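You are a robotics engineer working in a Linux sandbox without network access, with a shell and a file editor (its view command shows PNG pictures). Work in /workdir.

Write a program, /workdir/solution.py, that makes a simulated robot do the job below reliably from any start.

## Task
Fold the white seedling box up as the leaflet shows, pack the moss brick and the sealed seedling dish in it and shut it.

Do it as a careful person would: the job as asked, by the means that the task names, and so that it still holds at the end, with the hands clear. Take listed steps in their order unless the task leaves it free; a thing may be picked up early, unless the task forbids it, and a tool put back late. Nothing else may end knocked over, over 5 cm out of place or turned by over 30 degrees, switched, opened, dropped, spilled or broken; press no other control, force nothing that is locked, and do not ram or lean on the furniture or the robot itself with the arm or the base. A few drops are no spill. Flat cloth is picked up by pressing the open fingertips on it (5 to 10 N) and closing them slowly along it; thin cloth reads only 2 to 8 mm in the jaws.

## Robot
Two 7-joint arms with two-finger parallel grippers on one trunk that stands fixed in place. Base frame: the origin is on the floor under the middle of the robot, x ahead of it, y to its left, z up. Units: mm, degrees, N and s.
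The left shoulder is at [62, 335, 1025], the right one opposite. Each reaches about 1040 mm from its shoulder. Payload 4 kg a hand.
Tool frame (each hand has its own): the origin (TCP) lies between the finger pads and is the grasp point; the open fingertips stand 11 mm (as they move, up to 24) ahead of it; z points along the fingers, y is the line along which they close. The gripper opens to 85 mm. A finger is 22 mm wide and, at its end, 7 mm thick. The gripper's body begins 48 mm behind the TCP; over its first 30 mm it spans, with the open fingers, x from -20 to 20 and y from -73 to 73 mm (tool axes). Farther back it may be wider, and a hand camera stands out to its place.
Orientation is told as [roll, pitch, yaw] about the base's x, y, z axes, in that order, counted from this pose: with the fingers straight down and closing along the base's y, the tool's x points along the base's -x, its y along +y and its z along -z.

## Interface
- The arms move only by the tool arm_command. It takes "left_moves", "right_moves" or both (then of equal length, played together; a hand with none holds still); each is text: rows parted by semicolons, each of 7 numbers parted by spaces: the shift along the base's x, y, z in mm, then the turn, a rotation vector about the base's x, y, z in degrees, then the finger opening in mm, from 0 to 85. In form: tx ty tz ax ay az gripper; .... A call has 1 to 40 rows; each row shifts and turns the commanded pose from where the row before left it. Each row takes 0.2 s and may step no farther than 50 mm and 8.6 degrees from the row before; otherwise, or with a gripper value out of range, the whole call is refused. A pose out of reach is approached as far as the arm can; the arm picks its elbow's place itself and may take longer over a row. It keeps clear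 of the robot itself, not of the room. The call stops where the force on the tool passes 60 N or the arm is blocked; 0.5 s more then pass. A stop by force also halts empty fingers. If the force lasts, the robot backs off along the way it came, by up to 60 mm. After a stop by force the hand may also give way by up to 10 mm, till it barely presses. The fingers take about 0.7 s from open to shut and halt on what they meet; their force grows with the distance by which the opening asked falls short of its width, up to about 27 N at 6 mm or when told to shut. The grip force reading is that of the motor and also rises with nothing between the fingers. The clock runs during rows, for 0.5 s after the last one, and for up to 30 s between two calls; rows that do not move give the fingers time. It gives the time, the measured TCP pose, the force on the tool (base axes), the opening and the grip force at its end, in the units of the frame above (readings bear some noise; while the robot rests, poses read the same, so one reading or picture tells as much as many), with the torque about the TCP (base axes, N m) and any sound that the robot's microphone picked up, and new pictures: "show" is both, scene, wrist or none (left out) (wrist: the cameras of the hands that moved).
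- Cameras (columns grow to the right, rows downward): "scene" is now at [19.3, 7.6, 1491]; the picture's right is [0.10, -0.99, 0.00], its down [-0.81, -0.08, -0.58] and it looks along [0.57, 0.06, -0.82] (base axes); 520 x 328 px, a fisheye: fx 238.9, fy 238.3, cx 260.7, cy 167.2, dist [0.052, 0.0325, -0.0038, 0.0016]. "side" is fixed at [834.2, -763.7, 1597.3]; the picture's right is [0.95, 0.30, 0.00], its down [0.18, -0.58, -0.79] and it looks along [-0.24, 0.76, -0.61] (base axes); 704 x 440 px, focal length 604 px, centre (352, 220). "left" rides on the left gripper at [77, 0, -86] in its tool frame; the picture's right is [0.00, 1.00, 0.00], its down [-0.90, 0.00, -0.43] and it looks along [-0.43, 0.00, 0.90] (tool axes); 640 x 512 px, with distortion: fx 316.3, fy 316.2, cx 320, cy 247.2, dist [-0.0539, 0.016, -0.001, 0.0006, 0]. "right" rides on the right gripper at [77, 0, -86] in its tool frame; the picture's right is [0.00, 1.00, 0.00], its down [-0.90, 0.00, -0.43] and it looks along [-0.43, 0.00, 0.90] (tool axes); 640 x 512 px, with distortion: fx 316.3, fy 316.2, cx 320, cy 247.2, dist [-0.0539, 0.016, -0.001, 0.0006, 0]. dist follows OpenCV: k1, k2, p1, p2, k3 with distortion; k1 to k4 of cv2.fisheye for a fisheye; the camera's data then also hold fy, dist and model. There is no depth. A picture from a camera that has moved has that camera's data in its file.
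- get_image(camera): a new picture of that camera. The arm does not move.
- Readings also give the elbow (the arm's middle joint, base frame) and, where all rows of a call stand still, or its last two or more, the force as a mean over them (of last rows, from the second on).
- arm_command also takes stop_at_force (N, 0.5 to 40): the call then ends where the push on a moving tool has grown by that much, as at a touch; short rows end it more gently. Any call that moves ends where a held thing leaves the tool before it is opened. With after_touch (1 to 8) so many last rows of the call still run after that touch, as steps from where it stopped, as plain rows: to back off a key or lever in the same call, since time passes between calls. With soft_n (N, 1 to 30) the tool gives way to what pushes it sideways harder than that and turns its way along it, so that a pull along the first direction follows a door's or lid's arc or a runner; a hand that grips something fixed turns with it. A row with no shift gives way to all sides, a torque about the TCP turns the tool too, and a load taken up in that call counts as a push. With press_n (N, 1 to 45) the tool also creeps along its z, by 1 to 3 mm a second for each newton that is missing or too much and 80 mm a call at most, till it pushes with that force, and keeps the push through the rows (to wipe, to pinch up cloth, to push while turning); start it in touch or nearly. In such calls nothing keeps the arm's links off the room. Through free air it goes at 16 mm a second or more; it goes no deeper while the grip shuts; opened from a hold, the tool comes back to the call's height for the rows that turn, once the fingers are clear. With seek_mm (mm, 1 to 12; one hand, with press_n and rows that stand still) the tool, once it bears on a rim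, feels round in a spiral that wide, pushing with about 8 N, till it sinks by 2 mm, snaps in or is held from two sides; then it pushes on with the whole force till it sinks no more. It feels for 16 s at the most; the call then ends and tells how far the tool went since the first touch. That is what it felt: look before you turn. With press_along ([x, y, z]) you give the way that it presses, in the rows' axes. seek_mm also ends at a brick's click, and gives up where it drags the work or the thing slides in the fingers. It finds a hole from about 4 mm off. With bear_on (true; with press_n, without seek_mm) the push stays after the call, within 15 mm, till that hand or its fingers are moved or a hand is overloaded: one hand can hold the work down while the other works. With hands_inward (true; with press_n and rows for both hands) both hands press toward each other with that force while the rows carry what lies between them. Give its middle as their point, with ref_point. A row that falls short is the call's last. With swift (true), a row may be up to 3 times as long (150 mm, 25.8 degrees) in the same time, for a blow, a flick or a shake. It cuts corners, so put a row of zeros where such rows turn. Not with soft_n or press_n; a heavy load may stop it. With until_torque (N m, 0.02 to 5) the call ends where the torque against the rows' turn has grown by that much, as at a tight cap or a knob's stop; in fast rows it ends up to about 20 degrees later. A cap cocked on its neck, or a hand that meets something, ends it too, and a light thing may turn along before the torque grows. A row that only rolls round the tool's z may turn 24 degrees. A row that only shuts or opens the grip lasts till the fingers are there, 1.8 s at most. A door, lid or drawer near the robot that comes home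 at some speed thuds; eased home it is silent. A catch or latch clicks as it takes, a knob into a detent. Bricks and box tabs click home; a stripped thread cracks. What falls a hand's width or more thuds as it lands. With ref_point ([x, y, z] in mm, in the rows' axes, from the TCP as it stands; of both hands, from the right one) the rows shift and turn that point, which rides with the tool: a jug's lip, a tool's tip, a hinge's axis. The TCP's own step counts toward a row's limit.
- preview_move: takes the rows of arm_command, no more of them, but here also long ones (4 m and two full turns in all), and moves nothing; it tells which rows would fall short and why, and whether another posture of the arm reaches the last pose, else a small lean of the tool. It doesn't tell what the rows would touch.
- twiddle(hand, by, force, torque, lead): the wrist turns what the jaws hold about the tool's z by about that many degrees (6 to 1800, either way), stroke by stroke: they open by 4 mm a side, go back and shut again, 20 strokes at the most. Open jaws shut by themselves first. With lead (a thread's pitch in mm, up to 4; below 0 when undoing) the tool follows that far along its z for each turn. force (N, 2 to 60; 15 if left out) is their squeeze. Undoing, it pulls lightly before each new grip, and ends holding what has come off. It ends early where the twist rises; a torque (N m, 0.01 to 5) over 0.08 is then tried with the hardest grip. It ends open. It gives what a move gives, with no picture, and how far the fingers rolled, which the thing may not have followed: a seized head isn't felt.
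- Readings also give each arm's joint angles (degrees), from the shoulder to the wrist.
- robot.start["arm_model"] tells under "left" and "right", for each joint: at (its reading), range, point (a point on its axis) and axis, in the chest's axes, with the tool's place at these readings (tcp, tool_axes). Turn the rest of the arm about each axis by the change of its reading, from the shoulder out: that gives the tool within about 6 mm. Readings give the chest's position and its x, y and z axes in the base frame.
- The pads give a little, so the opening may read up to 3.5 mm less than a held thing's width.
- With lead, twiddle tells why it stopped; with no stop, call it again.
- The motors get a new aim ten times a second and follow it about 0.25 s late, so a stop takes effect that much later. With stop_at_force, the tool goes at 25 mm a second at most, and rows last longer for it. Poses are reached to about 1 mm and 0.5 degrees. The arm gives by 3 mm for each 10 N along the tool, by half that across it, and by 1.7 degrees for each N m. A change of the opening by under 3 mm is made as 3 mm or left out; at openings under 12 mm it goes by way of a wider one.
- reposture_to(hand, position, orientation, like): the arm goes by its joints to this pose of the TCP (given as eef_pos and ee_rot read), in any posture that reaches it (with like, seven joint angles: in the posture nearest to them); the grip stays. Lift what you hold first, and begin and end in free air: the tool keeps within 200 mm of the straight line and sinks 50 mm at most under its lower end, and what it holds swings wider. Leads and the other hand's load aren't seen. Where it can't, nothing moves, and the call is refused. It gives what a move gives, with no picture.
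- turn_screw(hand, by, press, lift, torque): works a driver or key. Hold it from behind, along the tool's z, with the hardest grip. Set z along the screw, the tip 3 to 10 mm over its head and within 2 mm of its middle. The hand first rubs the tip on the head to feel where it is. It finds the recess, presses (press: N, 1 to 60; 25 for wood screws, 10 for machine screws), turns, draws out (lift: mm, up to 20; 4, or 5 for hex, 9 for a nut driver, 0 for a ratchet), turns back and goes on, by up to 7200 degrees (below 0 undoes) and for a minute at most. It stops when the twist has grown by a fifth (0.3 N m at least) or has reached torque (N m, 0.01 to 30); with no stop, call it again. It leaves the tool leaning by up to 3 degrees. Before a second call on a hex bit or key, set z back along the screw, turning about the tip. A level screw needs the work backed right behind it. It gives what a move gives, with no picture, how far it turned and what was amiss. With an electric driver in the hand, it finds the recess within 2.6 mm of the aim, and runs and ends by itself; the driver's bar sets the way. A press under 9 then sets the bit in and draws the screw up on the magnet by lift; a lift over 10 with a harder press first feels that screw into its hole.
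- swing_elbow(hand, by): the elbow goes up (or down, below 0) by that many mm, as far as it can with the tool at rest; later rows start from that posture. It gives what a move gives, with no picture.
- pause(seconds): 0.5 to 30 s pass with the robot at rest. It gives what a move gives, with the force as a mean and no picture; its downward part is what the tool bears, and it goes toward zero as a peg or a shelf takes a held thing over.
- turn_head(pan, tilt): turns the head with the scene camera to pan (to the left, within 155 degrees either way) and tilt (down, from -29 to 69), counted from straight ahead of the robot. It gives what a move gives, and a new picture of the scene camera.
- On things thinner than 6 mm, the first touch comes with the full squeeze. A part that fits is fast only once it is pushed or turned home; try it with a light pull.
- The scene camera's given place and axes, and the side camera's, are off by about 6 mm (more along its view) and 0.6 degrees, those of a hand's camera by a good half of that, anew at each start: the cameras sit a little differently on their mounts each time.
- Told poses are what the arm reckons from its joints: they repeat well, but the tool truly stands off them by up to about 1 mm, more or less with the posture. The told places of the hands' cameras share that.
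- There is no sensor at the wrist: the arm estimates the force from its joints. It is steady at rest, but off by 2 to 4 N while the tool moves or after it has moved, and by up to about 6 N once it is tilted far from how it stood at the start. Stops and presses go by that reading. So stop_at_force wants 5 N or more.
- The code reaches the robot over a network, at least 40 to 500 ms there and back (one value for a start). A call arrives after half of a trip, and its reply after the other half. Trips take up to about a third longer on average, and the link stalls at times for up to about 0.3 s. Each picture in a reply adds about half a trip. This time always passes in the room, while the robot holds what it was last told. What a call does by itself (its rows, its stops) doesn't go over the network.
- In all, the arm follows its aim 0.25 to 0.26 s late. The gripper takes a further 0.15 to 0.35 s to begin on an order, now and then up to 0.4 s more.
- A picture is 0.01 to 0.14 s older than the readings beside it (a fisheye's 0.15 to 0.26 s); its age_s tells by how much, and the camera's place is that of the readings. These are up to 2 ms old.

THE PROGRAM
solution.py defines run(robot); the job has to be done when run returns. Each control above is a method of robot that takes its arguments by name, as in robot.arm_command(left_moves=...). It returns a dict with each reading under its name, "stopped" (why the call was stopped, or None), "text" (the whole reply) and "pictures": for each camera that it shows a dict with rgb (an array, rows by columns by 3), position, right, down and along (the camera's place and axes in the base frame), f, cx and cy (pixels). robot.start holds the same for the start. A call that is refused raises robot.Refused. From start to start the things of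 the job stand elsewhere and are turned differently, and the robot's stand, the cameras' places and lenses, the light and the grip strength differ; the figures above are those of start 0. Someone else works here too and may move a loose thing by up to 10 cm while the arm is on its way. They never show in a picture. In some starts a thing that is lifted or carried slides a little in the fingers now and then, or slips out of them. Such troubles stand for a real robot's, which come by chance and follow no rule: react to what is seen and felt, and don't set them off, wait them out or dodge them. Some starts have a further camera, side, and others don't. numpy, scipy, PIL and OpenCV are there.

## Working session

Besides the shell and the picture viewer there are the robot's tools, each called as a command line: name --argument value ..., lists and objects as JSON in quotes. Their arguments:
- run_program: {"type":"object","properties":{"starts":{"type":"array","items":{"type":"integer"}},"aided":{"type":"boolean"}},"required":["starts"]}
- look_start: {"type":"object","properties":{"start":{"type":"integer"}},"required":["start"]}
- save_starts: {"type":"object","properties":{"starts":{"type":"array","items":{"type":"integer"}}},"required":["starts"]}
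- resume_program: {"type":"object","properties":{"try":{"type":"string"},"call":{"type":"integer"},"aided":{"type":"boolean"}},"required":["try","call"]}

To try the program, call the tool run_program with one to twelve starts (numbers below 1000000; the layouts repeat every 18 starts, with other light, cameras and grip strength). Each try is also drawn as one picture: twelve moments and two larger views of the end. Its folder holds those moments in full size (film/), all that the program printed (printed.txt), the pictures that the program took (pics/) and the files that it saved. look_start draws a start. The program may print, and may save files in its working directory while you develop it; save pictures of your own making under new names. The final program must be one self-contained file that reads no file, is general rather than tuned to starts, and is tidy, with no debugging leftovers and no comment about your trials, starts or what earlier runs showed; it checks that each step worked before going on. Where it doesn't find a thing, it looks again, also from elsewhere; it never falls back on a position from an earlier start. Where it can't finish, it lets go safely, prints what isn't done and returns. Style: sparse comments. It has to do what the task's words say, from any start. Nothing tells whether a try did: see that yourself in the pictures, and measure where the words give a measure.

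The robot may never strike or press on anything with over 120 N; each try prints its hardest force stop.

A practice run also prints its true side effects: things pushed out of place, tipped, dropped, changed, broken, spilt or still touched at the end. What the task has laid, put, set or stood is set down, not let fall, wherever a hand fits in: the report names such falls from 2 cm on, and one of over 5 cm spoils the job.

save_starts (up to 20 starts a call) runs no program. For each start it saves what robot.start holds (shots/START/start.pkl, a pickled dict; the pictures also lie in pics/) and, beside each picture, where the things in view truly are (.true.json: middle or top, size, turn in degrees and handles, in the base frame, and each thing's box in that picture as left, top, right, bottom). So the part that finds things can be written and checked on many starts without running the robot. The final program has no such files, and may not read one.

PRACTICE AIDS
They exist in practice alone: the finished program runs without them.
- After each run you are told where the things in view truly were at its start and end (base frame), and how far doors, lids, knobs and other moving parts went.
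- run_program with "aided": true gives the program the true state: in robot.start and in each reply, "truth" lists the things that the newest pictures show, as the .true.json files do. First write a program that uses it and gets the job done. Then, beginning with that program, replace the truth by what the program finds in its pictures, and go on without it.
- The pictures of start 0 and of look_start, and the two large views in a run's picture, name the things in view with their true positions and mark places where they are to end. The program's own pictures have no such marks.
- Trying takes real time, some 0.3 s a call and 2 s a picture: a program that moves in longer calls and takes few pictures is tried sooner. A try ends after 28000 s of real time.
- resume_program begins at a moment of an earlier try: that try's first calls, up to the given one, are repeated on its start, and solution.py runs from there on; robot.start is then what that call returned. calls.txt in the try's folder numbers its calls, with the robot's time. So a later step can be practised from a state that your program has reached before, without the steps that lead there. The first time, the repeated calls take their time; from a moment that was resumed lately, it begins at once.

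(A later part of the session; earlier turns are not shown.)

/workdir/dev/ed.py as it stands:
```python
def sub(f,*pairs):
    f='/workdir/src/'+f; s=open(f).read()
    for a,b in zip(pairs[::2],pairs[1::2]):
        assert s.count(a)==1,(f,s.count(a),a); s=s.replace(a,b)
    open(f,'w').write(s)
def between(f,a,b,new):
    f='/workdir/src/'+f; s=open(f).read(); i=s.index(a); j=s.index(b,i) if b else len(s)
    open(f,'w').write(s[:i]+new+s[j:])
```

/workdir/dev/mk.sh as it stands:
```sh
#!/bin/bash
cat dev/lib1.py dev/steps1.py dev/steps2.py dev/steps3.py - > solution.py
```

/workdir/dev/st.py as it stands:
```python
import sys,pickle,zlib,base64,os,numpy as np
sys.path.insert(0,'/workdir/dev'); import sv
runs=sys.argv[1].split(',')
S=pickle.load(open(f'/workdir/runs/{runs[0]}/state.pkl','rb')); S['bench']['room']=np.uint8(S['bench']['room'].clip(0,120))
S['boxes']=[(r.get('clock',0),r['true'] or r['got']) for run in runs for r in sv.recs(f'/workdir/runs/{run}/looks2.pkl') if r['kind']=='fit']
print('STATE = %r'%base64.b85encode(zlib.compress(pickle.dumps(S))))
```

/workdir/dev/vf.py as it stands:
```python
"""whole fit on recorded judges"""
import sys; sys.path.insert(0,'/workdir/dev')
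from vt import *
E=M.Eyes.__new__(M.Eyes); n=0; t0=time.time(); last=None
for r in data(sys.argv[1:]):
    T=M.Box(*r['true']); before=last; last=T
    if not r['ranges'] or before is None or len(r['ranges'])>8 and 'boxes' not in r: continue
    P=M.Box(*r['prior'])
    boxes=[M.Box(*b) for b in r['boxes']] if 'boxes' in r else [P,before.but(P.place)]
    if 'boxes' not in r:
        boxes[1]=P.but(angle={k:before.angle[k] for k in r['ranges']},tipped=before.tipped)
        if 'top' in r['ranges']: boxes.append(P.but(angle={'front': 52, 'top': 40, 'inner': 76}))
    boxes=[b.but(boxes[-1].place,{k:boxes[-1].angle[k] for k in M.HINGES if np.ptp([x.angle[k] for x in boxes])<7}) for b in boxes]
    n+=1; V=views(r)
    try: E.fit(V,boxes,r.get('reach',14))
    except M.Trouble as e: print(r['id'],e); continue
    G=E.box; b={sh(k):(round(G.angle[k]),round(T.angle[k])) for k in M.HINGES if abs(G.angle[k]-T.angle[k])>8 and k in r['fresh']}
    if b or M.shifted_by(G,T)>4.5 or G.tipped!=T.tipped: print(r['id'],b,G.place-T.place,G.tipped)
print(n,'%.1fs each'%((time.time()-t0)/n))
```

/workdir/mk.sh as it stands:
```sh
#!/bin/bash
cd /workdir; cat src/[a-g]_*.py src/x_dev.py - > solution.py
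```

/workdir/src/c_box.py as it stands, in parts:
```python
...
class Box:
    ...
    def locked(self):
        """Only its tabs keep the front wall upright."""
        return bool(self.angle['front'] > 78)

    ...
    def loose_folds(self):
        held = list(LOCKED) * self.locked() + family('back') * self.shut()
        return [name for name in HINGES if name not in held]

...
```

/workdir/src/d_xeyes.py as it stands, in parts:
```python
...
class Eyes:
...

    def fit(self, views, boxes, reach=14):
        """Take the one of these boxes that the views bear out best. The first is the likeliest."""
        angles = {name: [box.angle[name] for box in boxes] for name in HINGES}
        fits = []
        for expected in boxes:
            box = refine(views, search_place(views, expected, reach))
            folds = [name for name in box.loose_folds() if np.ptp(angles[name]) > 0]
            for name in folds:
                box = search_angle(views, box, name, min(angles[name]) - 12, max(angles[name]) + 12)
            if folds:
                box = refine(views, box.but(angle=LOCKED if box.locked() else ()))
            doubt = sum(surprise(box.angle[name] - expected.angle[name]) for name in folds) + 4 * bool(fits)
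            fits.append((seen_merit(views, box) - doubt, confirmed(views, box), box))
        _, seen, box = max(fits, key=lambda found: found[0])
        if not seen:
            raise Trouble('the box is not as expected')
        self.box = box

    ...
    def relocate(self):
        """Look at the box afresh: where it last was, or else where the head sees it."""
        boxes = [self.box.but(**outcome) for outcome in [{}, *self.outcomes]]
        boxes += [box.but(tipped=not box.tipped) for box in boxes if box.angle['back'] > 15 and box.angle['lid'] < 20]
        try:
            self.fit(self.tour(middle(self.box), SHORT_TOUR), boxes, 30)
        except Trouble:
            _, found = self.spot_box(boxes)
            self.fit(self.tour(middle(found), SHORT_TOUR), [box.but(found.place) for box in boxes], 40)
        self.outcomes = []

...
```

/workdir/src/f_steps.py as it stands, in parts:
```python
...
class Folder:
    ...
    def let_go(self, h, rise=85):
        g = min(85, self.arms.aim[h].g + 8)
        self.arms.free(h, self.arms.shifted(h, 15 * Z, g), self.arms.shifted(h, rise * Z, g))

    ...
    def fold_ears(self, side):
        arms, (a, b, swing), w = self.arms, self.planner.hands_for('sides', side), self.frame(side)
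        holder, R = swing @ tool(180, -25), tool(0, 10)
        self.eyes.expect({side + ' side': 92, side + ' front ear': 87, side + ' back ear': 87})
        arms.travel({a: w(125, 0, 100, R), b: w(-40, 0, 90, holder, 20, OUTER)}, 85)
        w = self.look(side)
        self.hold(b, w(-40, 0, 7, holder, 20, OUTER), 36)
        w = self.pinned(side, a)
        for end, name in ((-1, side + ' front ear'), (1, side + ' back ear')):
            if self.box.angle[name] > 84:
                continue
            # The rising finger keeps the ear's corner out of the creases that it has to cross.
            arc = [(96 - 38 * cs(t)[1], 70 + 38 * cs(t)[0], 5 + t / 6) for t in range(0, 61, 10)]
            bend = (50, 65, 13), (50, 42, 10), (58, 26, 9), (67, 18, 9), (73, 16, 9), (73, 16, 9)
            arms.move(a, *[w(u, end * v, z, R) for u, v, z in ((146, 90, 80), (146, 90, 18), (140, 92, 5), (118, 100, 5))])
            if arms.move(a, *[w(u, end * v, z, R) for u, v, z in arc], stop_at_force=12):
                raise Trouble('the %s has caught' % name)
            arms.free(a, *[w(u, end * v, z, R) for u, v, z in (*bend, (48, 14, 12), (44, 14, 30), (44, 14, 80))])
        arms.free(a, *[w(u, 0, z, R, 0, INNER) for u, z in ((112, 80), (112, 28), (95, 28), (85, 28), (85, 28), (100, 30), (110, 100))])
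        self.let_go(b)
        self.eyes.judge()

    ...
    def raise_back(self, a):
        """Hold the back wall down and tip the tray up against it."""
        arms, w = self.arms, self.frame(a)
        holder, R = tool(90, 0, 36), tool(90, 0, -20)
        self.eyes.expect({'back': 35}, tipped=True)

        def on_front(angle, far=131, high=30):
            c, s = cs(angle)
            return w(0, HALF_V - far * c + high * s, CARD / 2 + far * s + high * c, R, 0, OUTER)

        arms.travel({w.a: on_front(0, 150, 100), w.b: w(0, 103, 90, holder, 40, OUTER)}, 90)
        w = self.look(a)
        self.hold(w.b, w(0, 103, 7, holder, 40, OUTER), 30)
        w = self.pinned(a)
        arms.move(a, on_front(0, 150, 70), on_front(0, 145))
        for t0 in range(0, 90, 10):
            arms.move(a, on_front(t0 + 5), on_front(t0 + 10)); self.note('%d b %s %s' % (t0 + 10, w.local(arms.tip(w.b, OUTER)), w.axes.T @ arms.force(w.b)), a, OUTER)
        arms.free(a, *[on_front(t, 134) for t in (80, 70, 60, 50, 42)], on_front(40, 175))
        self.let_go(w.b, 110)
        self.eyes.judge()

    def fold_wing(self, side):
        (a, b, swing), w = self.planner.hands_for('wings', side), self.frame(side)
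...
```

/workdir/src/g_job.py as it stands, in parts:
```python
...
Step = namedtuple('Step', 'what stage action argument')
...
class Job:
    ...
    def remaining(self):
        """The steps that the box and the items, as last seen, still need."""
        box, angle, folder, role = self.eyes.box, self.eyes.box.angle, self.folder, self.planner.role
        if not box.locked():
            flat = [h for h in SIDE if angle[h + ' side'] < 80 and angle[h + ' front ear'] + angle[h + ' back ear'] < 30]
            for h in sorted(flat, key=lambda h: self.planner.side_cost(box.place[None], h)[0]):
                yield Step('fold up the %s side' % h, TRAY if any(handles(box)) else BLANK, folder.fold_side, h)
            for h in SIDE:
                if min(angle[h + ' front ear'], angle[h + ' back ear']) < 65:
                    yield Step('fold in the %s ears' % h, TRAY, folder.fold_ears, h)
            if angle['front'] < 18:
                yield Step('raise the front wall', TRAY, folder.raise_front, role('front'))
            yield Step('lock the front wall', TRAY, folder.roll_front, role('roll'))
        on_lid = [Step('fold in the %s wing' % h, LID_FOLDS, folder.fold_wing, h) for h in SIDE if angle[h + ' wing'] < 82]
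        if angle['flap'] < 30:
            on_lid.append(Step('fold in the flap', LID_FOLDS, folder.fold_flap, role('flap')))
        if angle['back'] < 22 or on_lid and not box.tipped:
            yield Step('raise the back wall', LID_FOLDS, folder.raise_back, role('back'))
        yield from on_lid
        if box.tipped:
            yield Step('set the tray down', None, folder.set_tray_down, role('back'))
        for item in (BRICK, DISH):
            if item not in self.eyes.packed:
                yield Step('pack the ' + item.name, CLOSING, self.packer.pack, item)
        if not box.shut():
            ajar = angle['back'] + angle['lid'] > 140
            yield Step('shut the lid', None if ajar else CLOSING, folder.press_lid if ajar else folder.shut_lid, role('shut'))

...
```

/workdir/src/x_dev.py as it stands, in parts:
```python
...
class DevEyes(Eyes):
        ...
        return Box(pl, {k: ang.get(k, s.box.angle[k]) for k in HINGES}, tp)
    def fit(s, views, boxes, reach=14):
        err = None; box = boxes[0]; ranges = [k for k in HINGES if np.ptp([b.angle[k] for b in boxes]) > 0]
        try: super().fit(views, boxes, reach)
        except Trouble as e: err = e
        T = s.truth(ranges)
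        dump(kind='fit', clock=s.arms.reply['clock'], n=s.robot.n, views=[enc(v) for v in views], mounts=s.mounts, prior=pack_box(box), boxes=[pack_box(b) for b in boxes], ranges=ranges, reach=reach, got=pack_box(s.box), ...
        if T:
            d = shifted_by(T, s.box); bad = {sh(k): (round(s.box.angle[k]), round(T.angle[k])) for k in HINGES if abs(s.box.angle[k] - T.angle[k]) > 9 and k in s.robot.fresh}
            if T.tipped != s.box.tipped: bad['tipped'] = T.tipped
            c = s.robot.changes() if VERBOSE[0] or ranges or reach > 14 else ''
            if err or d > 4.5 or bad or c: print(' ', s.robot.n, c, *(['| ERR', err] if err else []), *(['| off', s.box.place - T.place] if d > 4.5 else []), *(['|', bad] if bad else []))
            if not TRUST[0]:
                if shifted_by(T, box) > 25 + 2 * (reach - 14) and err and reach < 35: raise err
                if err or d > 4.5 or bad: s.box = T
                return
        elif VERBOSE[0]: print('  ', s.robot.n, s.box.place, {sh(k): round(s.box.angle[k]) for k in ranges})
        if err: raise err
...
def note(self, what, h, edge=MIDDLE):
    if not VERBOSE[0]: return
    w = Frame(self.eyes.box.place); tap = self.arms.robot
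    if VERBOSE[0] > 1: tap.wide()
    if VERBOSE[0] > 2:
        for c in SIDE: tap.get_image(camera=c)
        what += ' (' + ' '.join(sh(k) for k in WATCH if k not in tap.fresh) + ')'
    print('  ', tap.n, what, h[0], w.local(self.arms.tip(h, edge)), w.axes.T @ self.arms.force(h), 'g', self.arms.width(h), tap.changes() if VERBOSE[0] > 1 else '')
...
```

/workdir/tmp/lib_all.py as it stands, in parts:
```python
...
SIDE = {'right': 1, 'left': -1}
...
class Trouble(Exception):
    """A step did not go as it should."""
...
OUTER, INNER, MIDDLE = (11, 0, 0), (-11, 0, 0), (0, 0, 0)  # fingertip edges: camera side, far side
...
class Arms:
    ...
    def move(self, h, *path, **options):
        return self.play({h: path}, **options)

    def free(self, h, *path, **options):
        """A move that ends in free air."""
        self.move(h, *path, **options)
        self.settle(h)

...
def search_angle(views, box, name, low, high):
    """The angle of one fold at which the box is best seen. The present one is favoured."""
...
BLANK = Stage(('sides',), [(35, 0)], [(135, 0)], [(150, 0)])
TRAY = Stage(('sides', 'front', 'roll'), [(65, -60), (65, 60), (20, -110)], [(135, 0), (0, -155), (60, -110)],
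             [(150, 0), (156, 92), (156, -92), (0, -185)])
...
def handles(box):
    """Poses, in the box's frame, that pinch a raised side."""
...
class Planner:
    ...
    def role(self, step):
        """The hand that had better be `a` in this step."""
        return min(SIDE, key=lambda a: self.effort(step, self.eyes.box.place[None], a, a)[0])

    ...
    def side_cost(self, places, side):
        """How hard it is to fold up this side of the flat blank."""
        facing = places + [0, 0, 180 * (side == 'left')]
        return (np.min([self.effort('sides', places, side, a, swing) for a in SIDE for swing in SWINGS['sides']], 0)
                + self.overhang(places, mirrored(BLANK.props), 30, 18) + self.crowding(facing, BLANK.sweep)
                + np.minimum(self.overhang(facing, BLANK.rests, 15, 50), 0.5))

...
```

View /workdir/tmp/a.png

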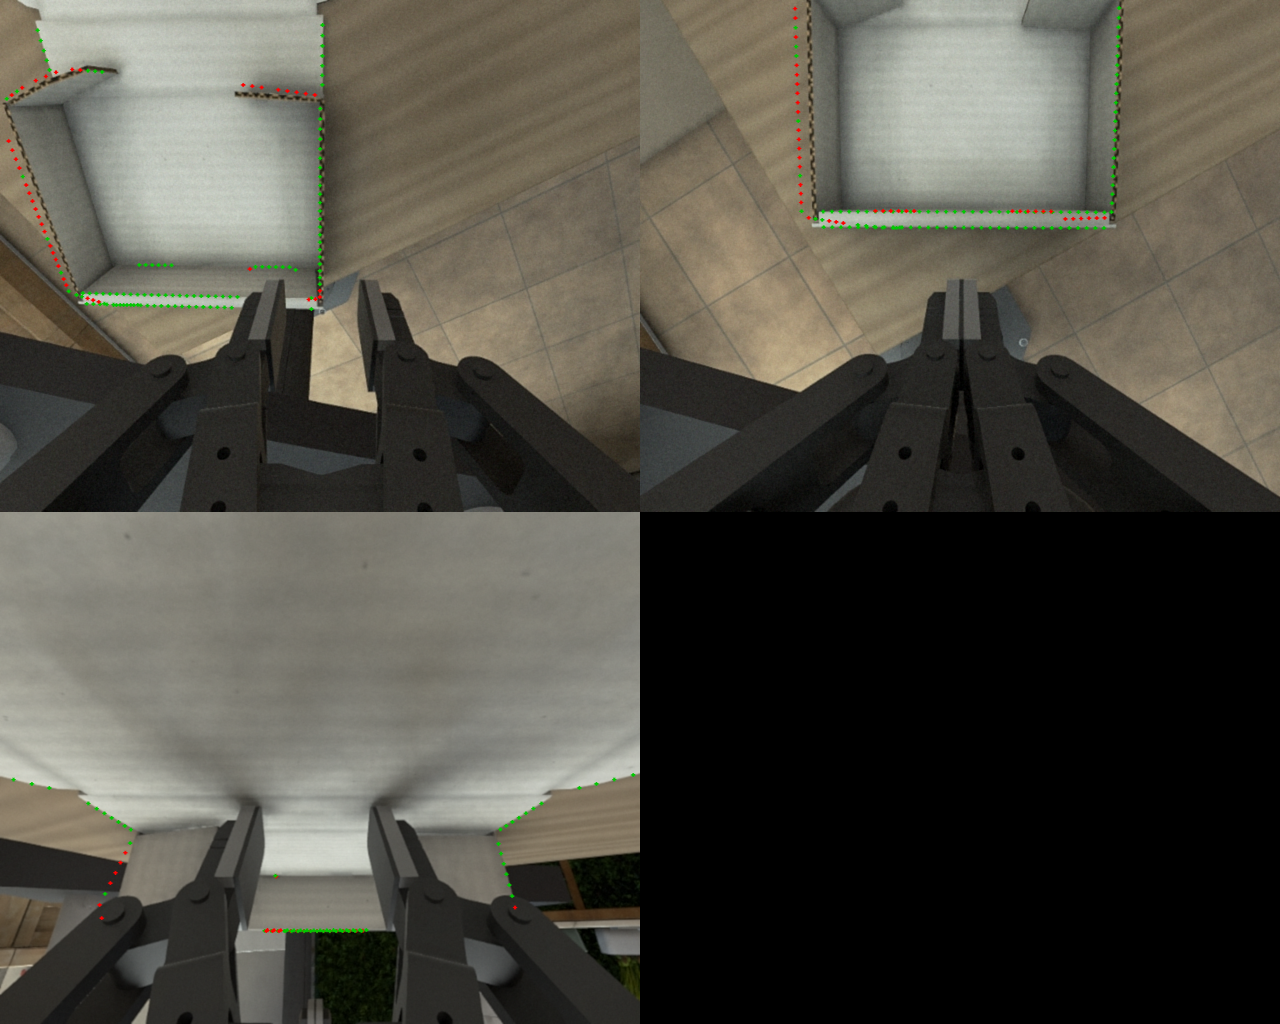

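resume_program --try "runs/136_start37" --call 214 --aided true

```text
start 37: the program ran to its end; ended at 591 s after 33 calls; force stops 2, the hardest at 60 N; side effects: none; picture: runs/140_start37/film.png
truly, at the start (base frame, mm): white seedling box middle [604.0, 85.0, 741.0], turned 77.0 degrees; moss brick middle [793.0, -36.0, 748.0], turned -151.0 degrees; white seedling box inside top [602.0, 86.0, 743.0], turned 77.0 degrees; sealed seedling dish middle [669.0, -187.0, 748.0], turned -65.0 degrees; white seedling box right lid wing middle [457.0, 218.0, 741.0], turned to 0.0 degrees (shut 90.0, open 0.0); white seedling box right back ear middle [542.0, 209.0, 741.0], turned to 0.0 degrees (shut 90.0, open 0.0); white seedling box lid middle [438.0, 122.0, 741.0], turned to -0.0 degrees (shut 90.0, open 0.0); white seedling box back wall middle [518.0, 104.0, 741.0], turned to -0.0 degrees (shut 90.0, open 0.0); white seedling box right side middle [627.0, 190.0, 741.0], turned to 0.0 degrees (shut 90.0, open 0.0); white seedling box lid flap middle [363.0, 139.0, 741.0], turned to 0.0 degrees (shut 90.0, open 0.0); white seedling box left lid wing middle [415.0, 28.0, 741.0], turned to 0.0 degrees (shut 90.0, open 0.0); white seedling box right front ear middle [714.0, 170.0, 741.0], turned to -0.0 degrees (shut 90.0, open 0.0); white seedling box left back ear middle [496.0, 0.0, 741.0], turned to 0.0 degrees (shut 90.0, open 0.0); white seedling box front wall middle [689.0, 66.0, 741.0], turned to -0.0 degrees (shut 90.0, open 0.0); white seedling box left side middle [580.0, -19.0, 741.0], turned to 0.0 degrees (shut 90.0, open 0.0); white seedling box wall top middle [712.0, 61.0, 741.0], turned to -0.0 degrees (shut 90.0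, open 0.0)
truly, at the end (base frame, mm): white seedling box middle [428.0, 90.0, 741.0], turned -75.0 degrees; moss brick middle [793.0, -42.0, 748.0], turned -150.0 degrees; white seedling box inside top [430.0, 91.0, 743.0], turned -75.0 degrees; sealed seedling dish middle [669.0, -187.0, 748.0], turned -65.0 degrees; white seedling box lid middle [566.0, 127.0, 810.0], turned to 14.2 degrees (shut 90.0, open 0.0); white seedling box lid flap middle [616.0, 140.0, 867.0], turned to 0.0 degrees (shut 90.0, open 0.0); white seedling box back wall middle [509.0, 112.0, 753.0], turned to 33.4 degrees (shut 90.0, open 0.0); white seedling box inner wall middle [358.0, 72.0, 785.0], turned to 71.4 degrees (shut 90.0, open 0.0); white seedling box right lid wing middle [592.0, 33.0, 812.0], turned to 1.1 degrees (shut 90.0, open 0.0); white seedling box left lid wing middle [542.0, 221.0, 812.0], turned to 1.4 degrees (shut 90.0, open 0.0); white seedling box wall top middle [339.0, 67.0, 777.0], turned to 42.9 degrees (shut 90.0, open 0.0); white seedling box left back ear middle [478.0, 173.0, 764.0], turned to 74.6 degrees (shut 90.0, open 0.0); white seedling box right back ear middle [507.0, 46.0, 762.0], turned to 86.0 degrees (shut 90.0, open 0.0); white seedling box front wall middle [351.0, 70.0, 758.0], turned to 51.0 degrees (shut 90.0, open 0.0); white seedling box left front ear middle [347.0, 135.0, 765.0], turned to 81.5 degrees (shut 90.0, open 0.0); white seedling box right front ear middle [381.0, 15.0, 762.0], turned to 87.1 degrees (shut 90.0, open 0.0)
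truly, parts that move: white seedling box right lid wing turns from 90 (shut) to 0 (open) degrees: 0 at the start, 0 to 1.1 on the way, 1.1 at the end; white seedling box right back ear turns from 90 (shut) to 0 (open) degrees: 0 at the start, 0 to 89.2 on the way, 86 at the end; white seedling box lid turns from 90 (shut) to 0 (open) degrees: -0 at the start, -0.2 to 34.3 on the way, 14.2 at the end; white seedling box back wall turns from 90 (shut) to 0 (open) degrees: -0 at the start, -0.5 to 86 on the way, 33.4 at the end; white seedling box right side turns from 90 (shut) to 0 (open) degrees: 0 at the start, 0 to 92.2 on the way, 89.2 at the end; white seedling box lid flap turns from 90 (shut) to 0 (open) degrees: 0 at the start, 0 to 0 on the way, 0 at the end; white seedling box left lid wing turns from 90 (shut) to 0 (open) degrees: 0 at the start, 0 to 1.9 on the way, 1.4 at the end; white seedling box right front ear turns from 90 (shut) to 0 (open) degrees: -0 at the start, -0 to 112.8 on the way, 87.1 at the end
  4 @430,91,-75 FRO 89 INN 86 lbe 69 lfe 90 ls 90 rbe 86 rfe 90 TOP 93
  9 rs 90
   12 10 b [  0.  103.4   1.6] [-4.1  0.6 29.4] r [ -0.3 -61.   54.9] [ 1.3 -4.5  2.5] g 0.0 BAC 6
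   14 20 b [  0.  103.6   1.9] [-3.8  1.1 29.7] r [ -0.6 -51.7  75.7] [ 0.1 -8.7  2.9] g 0.0 BAC 10 LID 5
   16 30 b [  0.2 103.8   2.4] [-3.9  1.8 30.1] r [ -0.4 -39.6  96. ] [  3.2 -14.3   7.9] g 0.0 INN 90 LID 11 TOP 89
   18 40 b [  0.2 104.2   2.8] [-3.7  2.6 30.5] r [ -0.6 -24.6 115.3] [  4.2 -19.6  14.4] g 0.0 BAC 13 INN 94 LID 18 TOP 85
   20 50 b [ -0.1 104.8   3. ] [-3.3  3.5 30.2] r [ -1.   -4.7 134. ] [  7.9 -23.7  24.4] g 0.0 INN 99 LID 26 TOP 79
   22 60 b [ -0.  105.5   3.6] [-3.4  4.5 30.4] r [ -0.9  19.9 150.8] [  8.5 -22.9  33.5] g 0.0 BAC 16 INN 104 lbe 71 LID 34 TOP 75
   24 70 b [  0.2 104.3   1.5] [-3.9  3.9 27.2] r [  0.4  48.3 141. ] [ 1.9 -3.5  5.6] g 0.0 BAC 65 INN 77 lbe 84 lfe 94 ls 83 LID 14 rfe 100 TOP 41
   26 80 b [  0.2 104.2   1.5] [-3.6  3.4 28.9] r [  0.5  73.2 142.9] [ 1.4 -4.5 10.5] g 0.0 BAC 75 lbe 87 rbe 88
   28 90 b [  0.2 104.2   1.5] [-3.6  3.4 28.7] r [  0.4  98.1 143.6] [ 2.4 -1.1 14. ] g 0.0 BAC 86 lbe 89
  32 @428,90,-75 BAC 33 FRO 51 INN 71 lbe 75 lfe 82 rbe 86 rfe 87 TOP 43 | ERR the box is not as expected | {'FRO': (89, 51), 'TOP': (93, 43), 'INN': (86, 71), 'BAC': (-1, 33), 'LID': (0, 14)}
the box is not as expected
```

```bash
cd /workdir; python3 - <<'E'
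import sys; sys.path.insert(0,'dev')
from ed import *
between('f_steps.py','''        arms.move(a, on_front(0, 150, 70), on_front(0, 145))''','''        self.let_go(w.b, 110)''','''        arms.move(a, on_front(0, 150, 70), on_front(0, 145))
        if arms.move(a, *[on_front(t) for t in range(0, 51, 5)], stop_at_force=13):
            arms.free(a, on_front(0, 160))
            raise Trouble('a back ear keeps the tray from tipping')
        self.note('50', a, OUTER)
        arms.free(a, *[on_front(t) for t in range(55, 91, 5)], on_front(90),
                  *[on_front(t, 134) for t in (80, 70, 60, 50, 42)], on_front(40, 175))
''')
between('g_job.py','''        if not box.locked():
            flat''','''        on_lid = ''','''        flat = [h for h in SIDE if angle[h + ' side'] < 80 and angle[h + ' front ear'] + angle[h + ' back ear'] < 30]
        for h in sorted(flat, key=lambda h: self.planner.side_cost(box.place[None], h)[0]):
            yield Step('fold up the %s side' % h, TRAY if any(handles(box)) else BLANK, folder.fold_side, h)
        for h in SIDE:
            if any(angle['%s %s ear' % (h, wall)] < 77 and angle[wall] < 18 for wall in ('front', 'back')):
                yield Step('fold in the %s ears' % h, TRAY, folder.fold_ears, h)
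        if angle['front'] < 18:
            yield Step('raise the front wall', TRAY, folder.raise_front, role('front'))
        if not box.locked():
            yield Step('lock the front wall', TRAY, folder.roll_front, role('roll'))
''')
sub('f_steps.py','''        for end, name in ((-1, side + ' front ear'), (1, side + ' back ear')):
            if self.box.angle[name] > 84:
                continue
''','''        for end, wall in ((-1, 'front'), (1, 'back')):
            name = '%s %s ear' % (side, wall)
            if self.box.angle[name] > 82 or self.box.angle[wall] > 18:
                continue
''')
sub('d_xeyes.py','''    def fit(self, views, boxes, reach=14):
        """Take the one of these boxes that the views bear out best. The first is the likeliest."""''','''    def fit(self, views, boxes, reach=14, upset=False):
        """Take the one of these boxes that the views bear out best. The first is the likeliest.

        After an upset any fold that has been made may have changed.
        """''',
'''            folds = [name for name in box.loose_folds() if np.ptp(angles[name]) > 0]
            for name in folds:
                box = search_angle(views, box, name, min(angles[name]) - 12, max(angles[name]) + 12)''',
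'''            folds = [name for name in box.loose_folds() if np.ptp(angles[name]) > 0 or upset and abs(box.angle[name]) > 10]
            for name in folds:
                box = search_angle(views, box, name, min(angles[name]) - (45 if upset else 12), max(angles[name]) + 12)''',
"boxes, 30)","boxes, 30, True)","for box in boxes], 40)","for box in boxes], 40, True)")
sub('x_dev.py',"def fit(s, views, boxes, reach=14):","def fit(s, views, boxes, reach=14, upset=False):","super().fit(views, boxes, reach)","super().fit(views, boxes, reach, upset)","reach=reach, got","reach=reach, upset=upset, got")
s=open('dev/vf.py').read().replace("r.get('reach',14))","r.get('reach',14),r.get('reach',14)>25 and len(V)>2)"); open('dev/vf.py','w').write(s)
E
python3 dev/vf.py 136; dev/full.sh True
```

```text
136_37:158 {'ls': (86, 76), 'lfe': (75, 64)} [-0.54  0.58  0.3 ] False
136_37:226 the box is not as expected
136_37:241 the box is not as expected
136_37:259 the box is not as expected
10 6.0s each
```

run_program --starts '[37]' --aided true

```text
start 37: the program ran to its end; ended at 760 s after 329 calls; force stops 0; side effects: none; picture: runs/141_start37/film.png
truly, at the start (base frame, mm): white seedling box middle [604.0, 85.0, 741.0], turned 77.0 degrees; moss brick middle [793.0, -36.0, 748.0], turned -151.0 degrees; white seedling box inside top [602.0, 86.0, 743.0], turned 77.0 degrees; sealed seedling dish middle [669.0, -187.0, 748.0], turned -65.0 degrees; white seedling box right lid wing middle [457.0, 218.0, 741.0], turned to 0.0 degrees (shut 90.0, open 0.0); white seedling box right back ear middle [542.0, 209.0, 741.0], turned to 0.0 degrees (shut 90.0, open 0.0); white seedling box lid middle [438.0, 122.0, 741.0], turned to -0.0 degrees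 (shut 90.0, open 0.0); white seedling box back wall middle [518.0, 104.0, 741.0], turned to -0.0 degrees (shut 90.0, open 0.0); white seedling box right side middle [627.0, 190.0, 741.0], turned to 0.0 degrees (shut 90.0, open 0.0); white seedling box lid flap middle [363.0, 139.0, 741.0], turned to 0.0 degrees (shut 90.0, open 0.0); white seedling box left lid wing middle [415.0, 28.0, 741.0], turned to 0.0 degrees (shut 90.0, open 0.0); white seedling box right front ear middle [714.0, 170.0, 741.0], turned to -0.0 degrees (shut 90.0, open 0.0); white seedling box left back ear middle [496.0, 0.0, 741.0], turned to 0.0 degrees (shut 90.0, open 0.0); white seedling box front wall middle [689.0, 66.0, 741.0], turned to -0.0 degrees (shut 90.0, open 0.0); white seedling box left side middle [580.0, -19.0, 741.0], turned to 0.0 degrees (shut 90.0, open 0.0); white seedling box wall top middle [712.0, 61.0, 741.0], turned to -0.0 degrees (shut 90.0, open 0.0)
truly, at the end (base frame, mm): white seedling box middle [423.0, 90.0, 741.0], turned -48.0 degrees; moss brick middle [407.0, 112.0, 751.0], turned -49.0 degrees; white seedling box inside top [425.0, 91.0, 743.0], turned -48.0 degrees; sealed seedling dish middle [449.0, 62.0, 751.0], turned -33.0 degrees; white seedling box left back ear middle [428.0, 179.0, 761.0], turned to 89.4 degrees (shut 90.0, open 0.0); white seedling box left lid wing middle [373.0, 152.0, 768.0], turned to 99.0 degrees (shut 90.0, open 0.0); white seedling box left side middle [365.0, 154.0, 762.0], turned to 90.9 degrees (shut 90.0, open 0.0); white seedling box back wall middle [473.0, 136.0, 762.0], turned to 86.9 degrees (shut 90.0, open 0.0); white seedling box lid middle [429.0, 95.0, 783.0], turned to 92.8 degrees (shut 90.0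, open 0.0); white seedling box left front ear middle [336.0, 92.0, 762.0], turned to 89.5 degrees (shut 90.0, open 0.0); white seedling box right back ear middle [513.0, 86.0, 762.0], turned to 89.3 degrees (shut 90.0, open 0.0); white seedling box wall top middle [377.0, 47.0, 782.0], turned to 91.5 degrees (shut 90.0, open 0.0); white seedling box lid flap middle [383.0, 53.0, 767.0], turned to 86.4 degrees (shut 90.0, open 0.0); white seedling box inner wall middle [379.0, 50.0, 762.0], turned to 87.6 degrees (shut 90.0, open 0.0)
truly, parts that move: white seedling box right lid wing turns from 90 (shut) to 0 (open) degrees: 0 at the start, 0 to 172 on the way, 98.2 at the end; white seedling box right back ear turns from 90 (shut) to 0 (open) degrees: 0 at the start, -74.9 to 90.1 on the way, 89.3 at the end; white seedling box lid turns from 90 (shut) to 0 (open) degrees: -0 at the start, -0.6 to 92.8 on the way, 92.8 at the end; white seedling box back wall turns from 90 (shut) to 0 (open) degrees: -0 at the start, -0.4 to 90.6 on the way, 86.9 at the end; white seedling box right side turns from 90 (shut) to 0 (open) degrees: 0 at the start, 0 to 159.5 on the way, 90 at the end; white seedling box lid flap turns from 90 (shut) to 0 (open) degrees: 0 at the start, 0 to 101.2 on the way, 86.4 at the end; white seedling box left lid wing turns from 90 (shut) to 0 (open) degrees: 0 at the start, 0 to 172 on the way, 99 at the end; white seedling box right front ear turns from 90 (shut) to 0 (open) degrees: -0 at the start, -74.9 to 94.6 on the way, 89.5 at the end
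survey [603.1  85.8  77.3] [-0.9  0.8  0.3] [-3.  0.] [-3.  3.]
18 fold_side r
  34 @606,88,77 rbe -41 rfe -41 rs 94
44 fold_side l
  60 @544,133,-85 lbe -43 lfe -43 ls 94 rs 91
60 fold_ears r
Setback: the right back ear has caught
  STOP 76 stopped in row 3 (left hand): the held thing left the tool; the commanded pose is now the 
  88 @568,130,-71 rbe -32 rfe 95 rs 95
  98  | {'rfe': (94, 55)}
98 fold_ears r
  101  | {'rfe': (95, 55)}
  105  | {'rfe': (95, 55)}
  112 @529,99,-85 rbe 87 rfe 55 rs 92 | {'rfe': (87, 55)}
112 fold_ears l
  115  | {'rfe': (88, 55)}
  119  | {'rfe': (88, 55)}
  129 @532,103,-85 lbe 86 lfe 87 ls 92 | {'rfe': (87, 55)}
129 raise_front r
  132  | {'rfe': (86, 55)}
  137  | {'rfe': (86, 55)}
  147 @534,103,-85 FRO 32 INN 25 rfe 62 rs 74 TOP 3 | {'rs': (93, 74), 'rfe': (86, 62)}
147 roll_front r
  150  | {'rs': (93, 74), 'rfe': (86, 62)}
  155  | {'rs': (93, 74), 'rfe': (87, 62)}
  !! 171 heard: click, click
  178 @531,102,-83 FRO 89 INN 86 lfe 90 rfe 90 rs 90 TOP 93
188 raise_back r
  202 @429,89,-74 BAC 34
202 fold_wing r
  218 rw 99
218 fold_wing l
  234 lw 99
234 fold_flap r
  250 @431,90,-74 FLA 45
250 set_tray_down r
265 pack 
   right 24.0 130.2357983989533 -20
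   268 moss brick [794.5 -36.   30. ] 0.76 off [1.5 0. ] 1 z 8
   281 moss brick [414.  113.1 130. ] 0.66 off [1.  1.1] 0 z 11
281 pack 
   right 280.0 -49.07111238171541 0
   284 seedling dish [ 667.5 -189.     0. ] 0.83 off [-1.5 -2. ] 65 z 8
   297 seedling dish [450.7  63.5   0. ] 0.32 off [-1.3  0.5] 34 z 11
297 shut_lid r
  323 @423,90,-48 BAC 87 FLA 86 lbe 89 LID 93 rbe 89
The box is folded, packed and shut.
```

```bash
cd /workdir; ls; wc -l src/*.py; cat mk.sh dev/full.sh dev/res.sh
```

```text
__pycache__
dev
mk.sh
pics
runs
shots
solution.py
src
start0
tmp
    59 src/a_base.py
   289 src/b_arms.py
   154 src/c_box.py
   272 src/d_vision.py
   165 src/d_wbench.py
   129 src/d_xeyes.py
   170 src/e_plan.py
   426 src/f_steps.py
   146 src/f_zpack.py
    97 src/g_job.py
   124 src/x_dev.py
  2031 total
#!/bin/bash
cd /workdir; cat src/[a-g]_*.py src/x_dev.py - > solution.py
#!/bin/bash
cd /workdir; ./mk.sh <<E
def run(robot):
    TRUST[0] = ${1:-False}; J = dev(robot); J.run(); ${2:-pass}
E
#!/bin/bash
# res.sh RUN VERBOSE 'body'
cd /workdir; (python3 dev/st.py $1; cat <<E
def run(robot):
    J = dev(robot, STATE); VERBOSE[0] = $2; A, E, F, P = J.arms, J.eyes, J.folder, J.packer
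    try:
        ${3:-J.work(Counter())}
    except Trouble as e: print(e)
    away(J)
E
) | ./mk.sh
```

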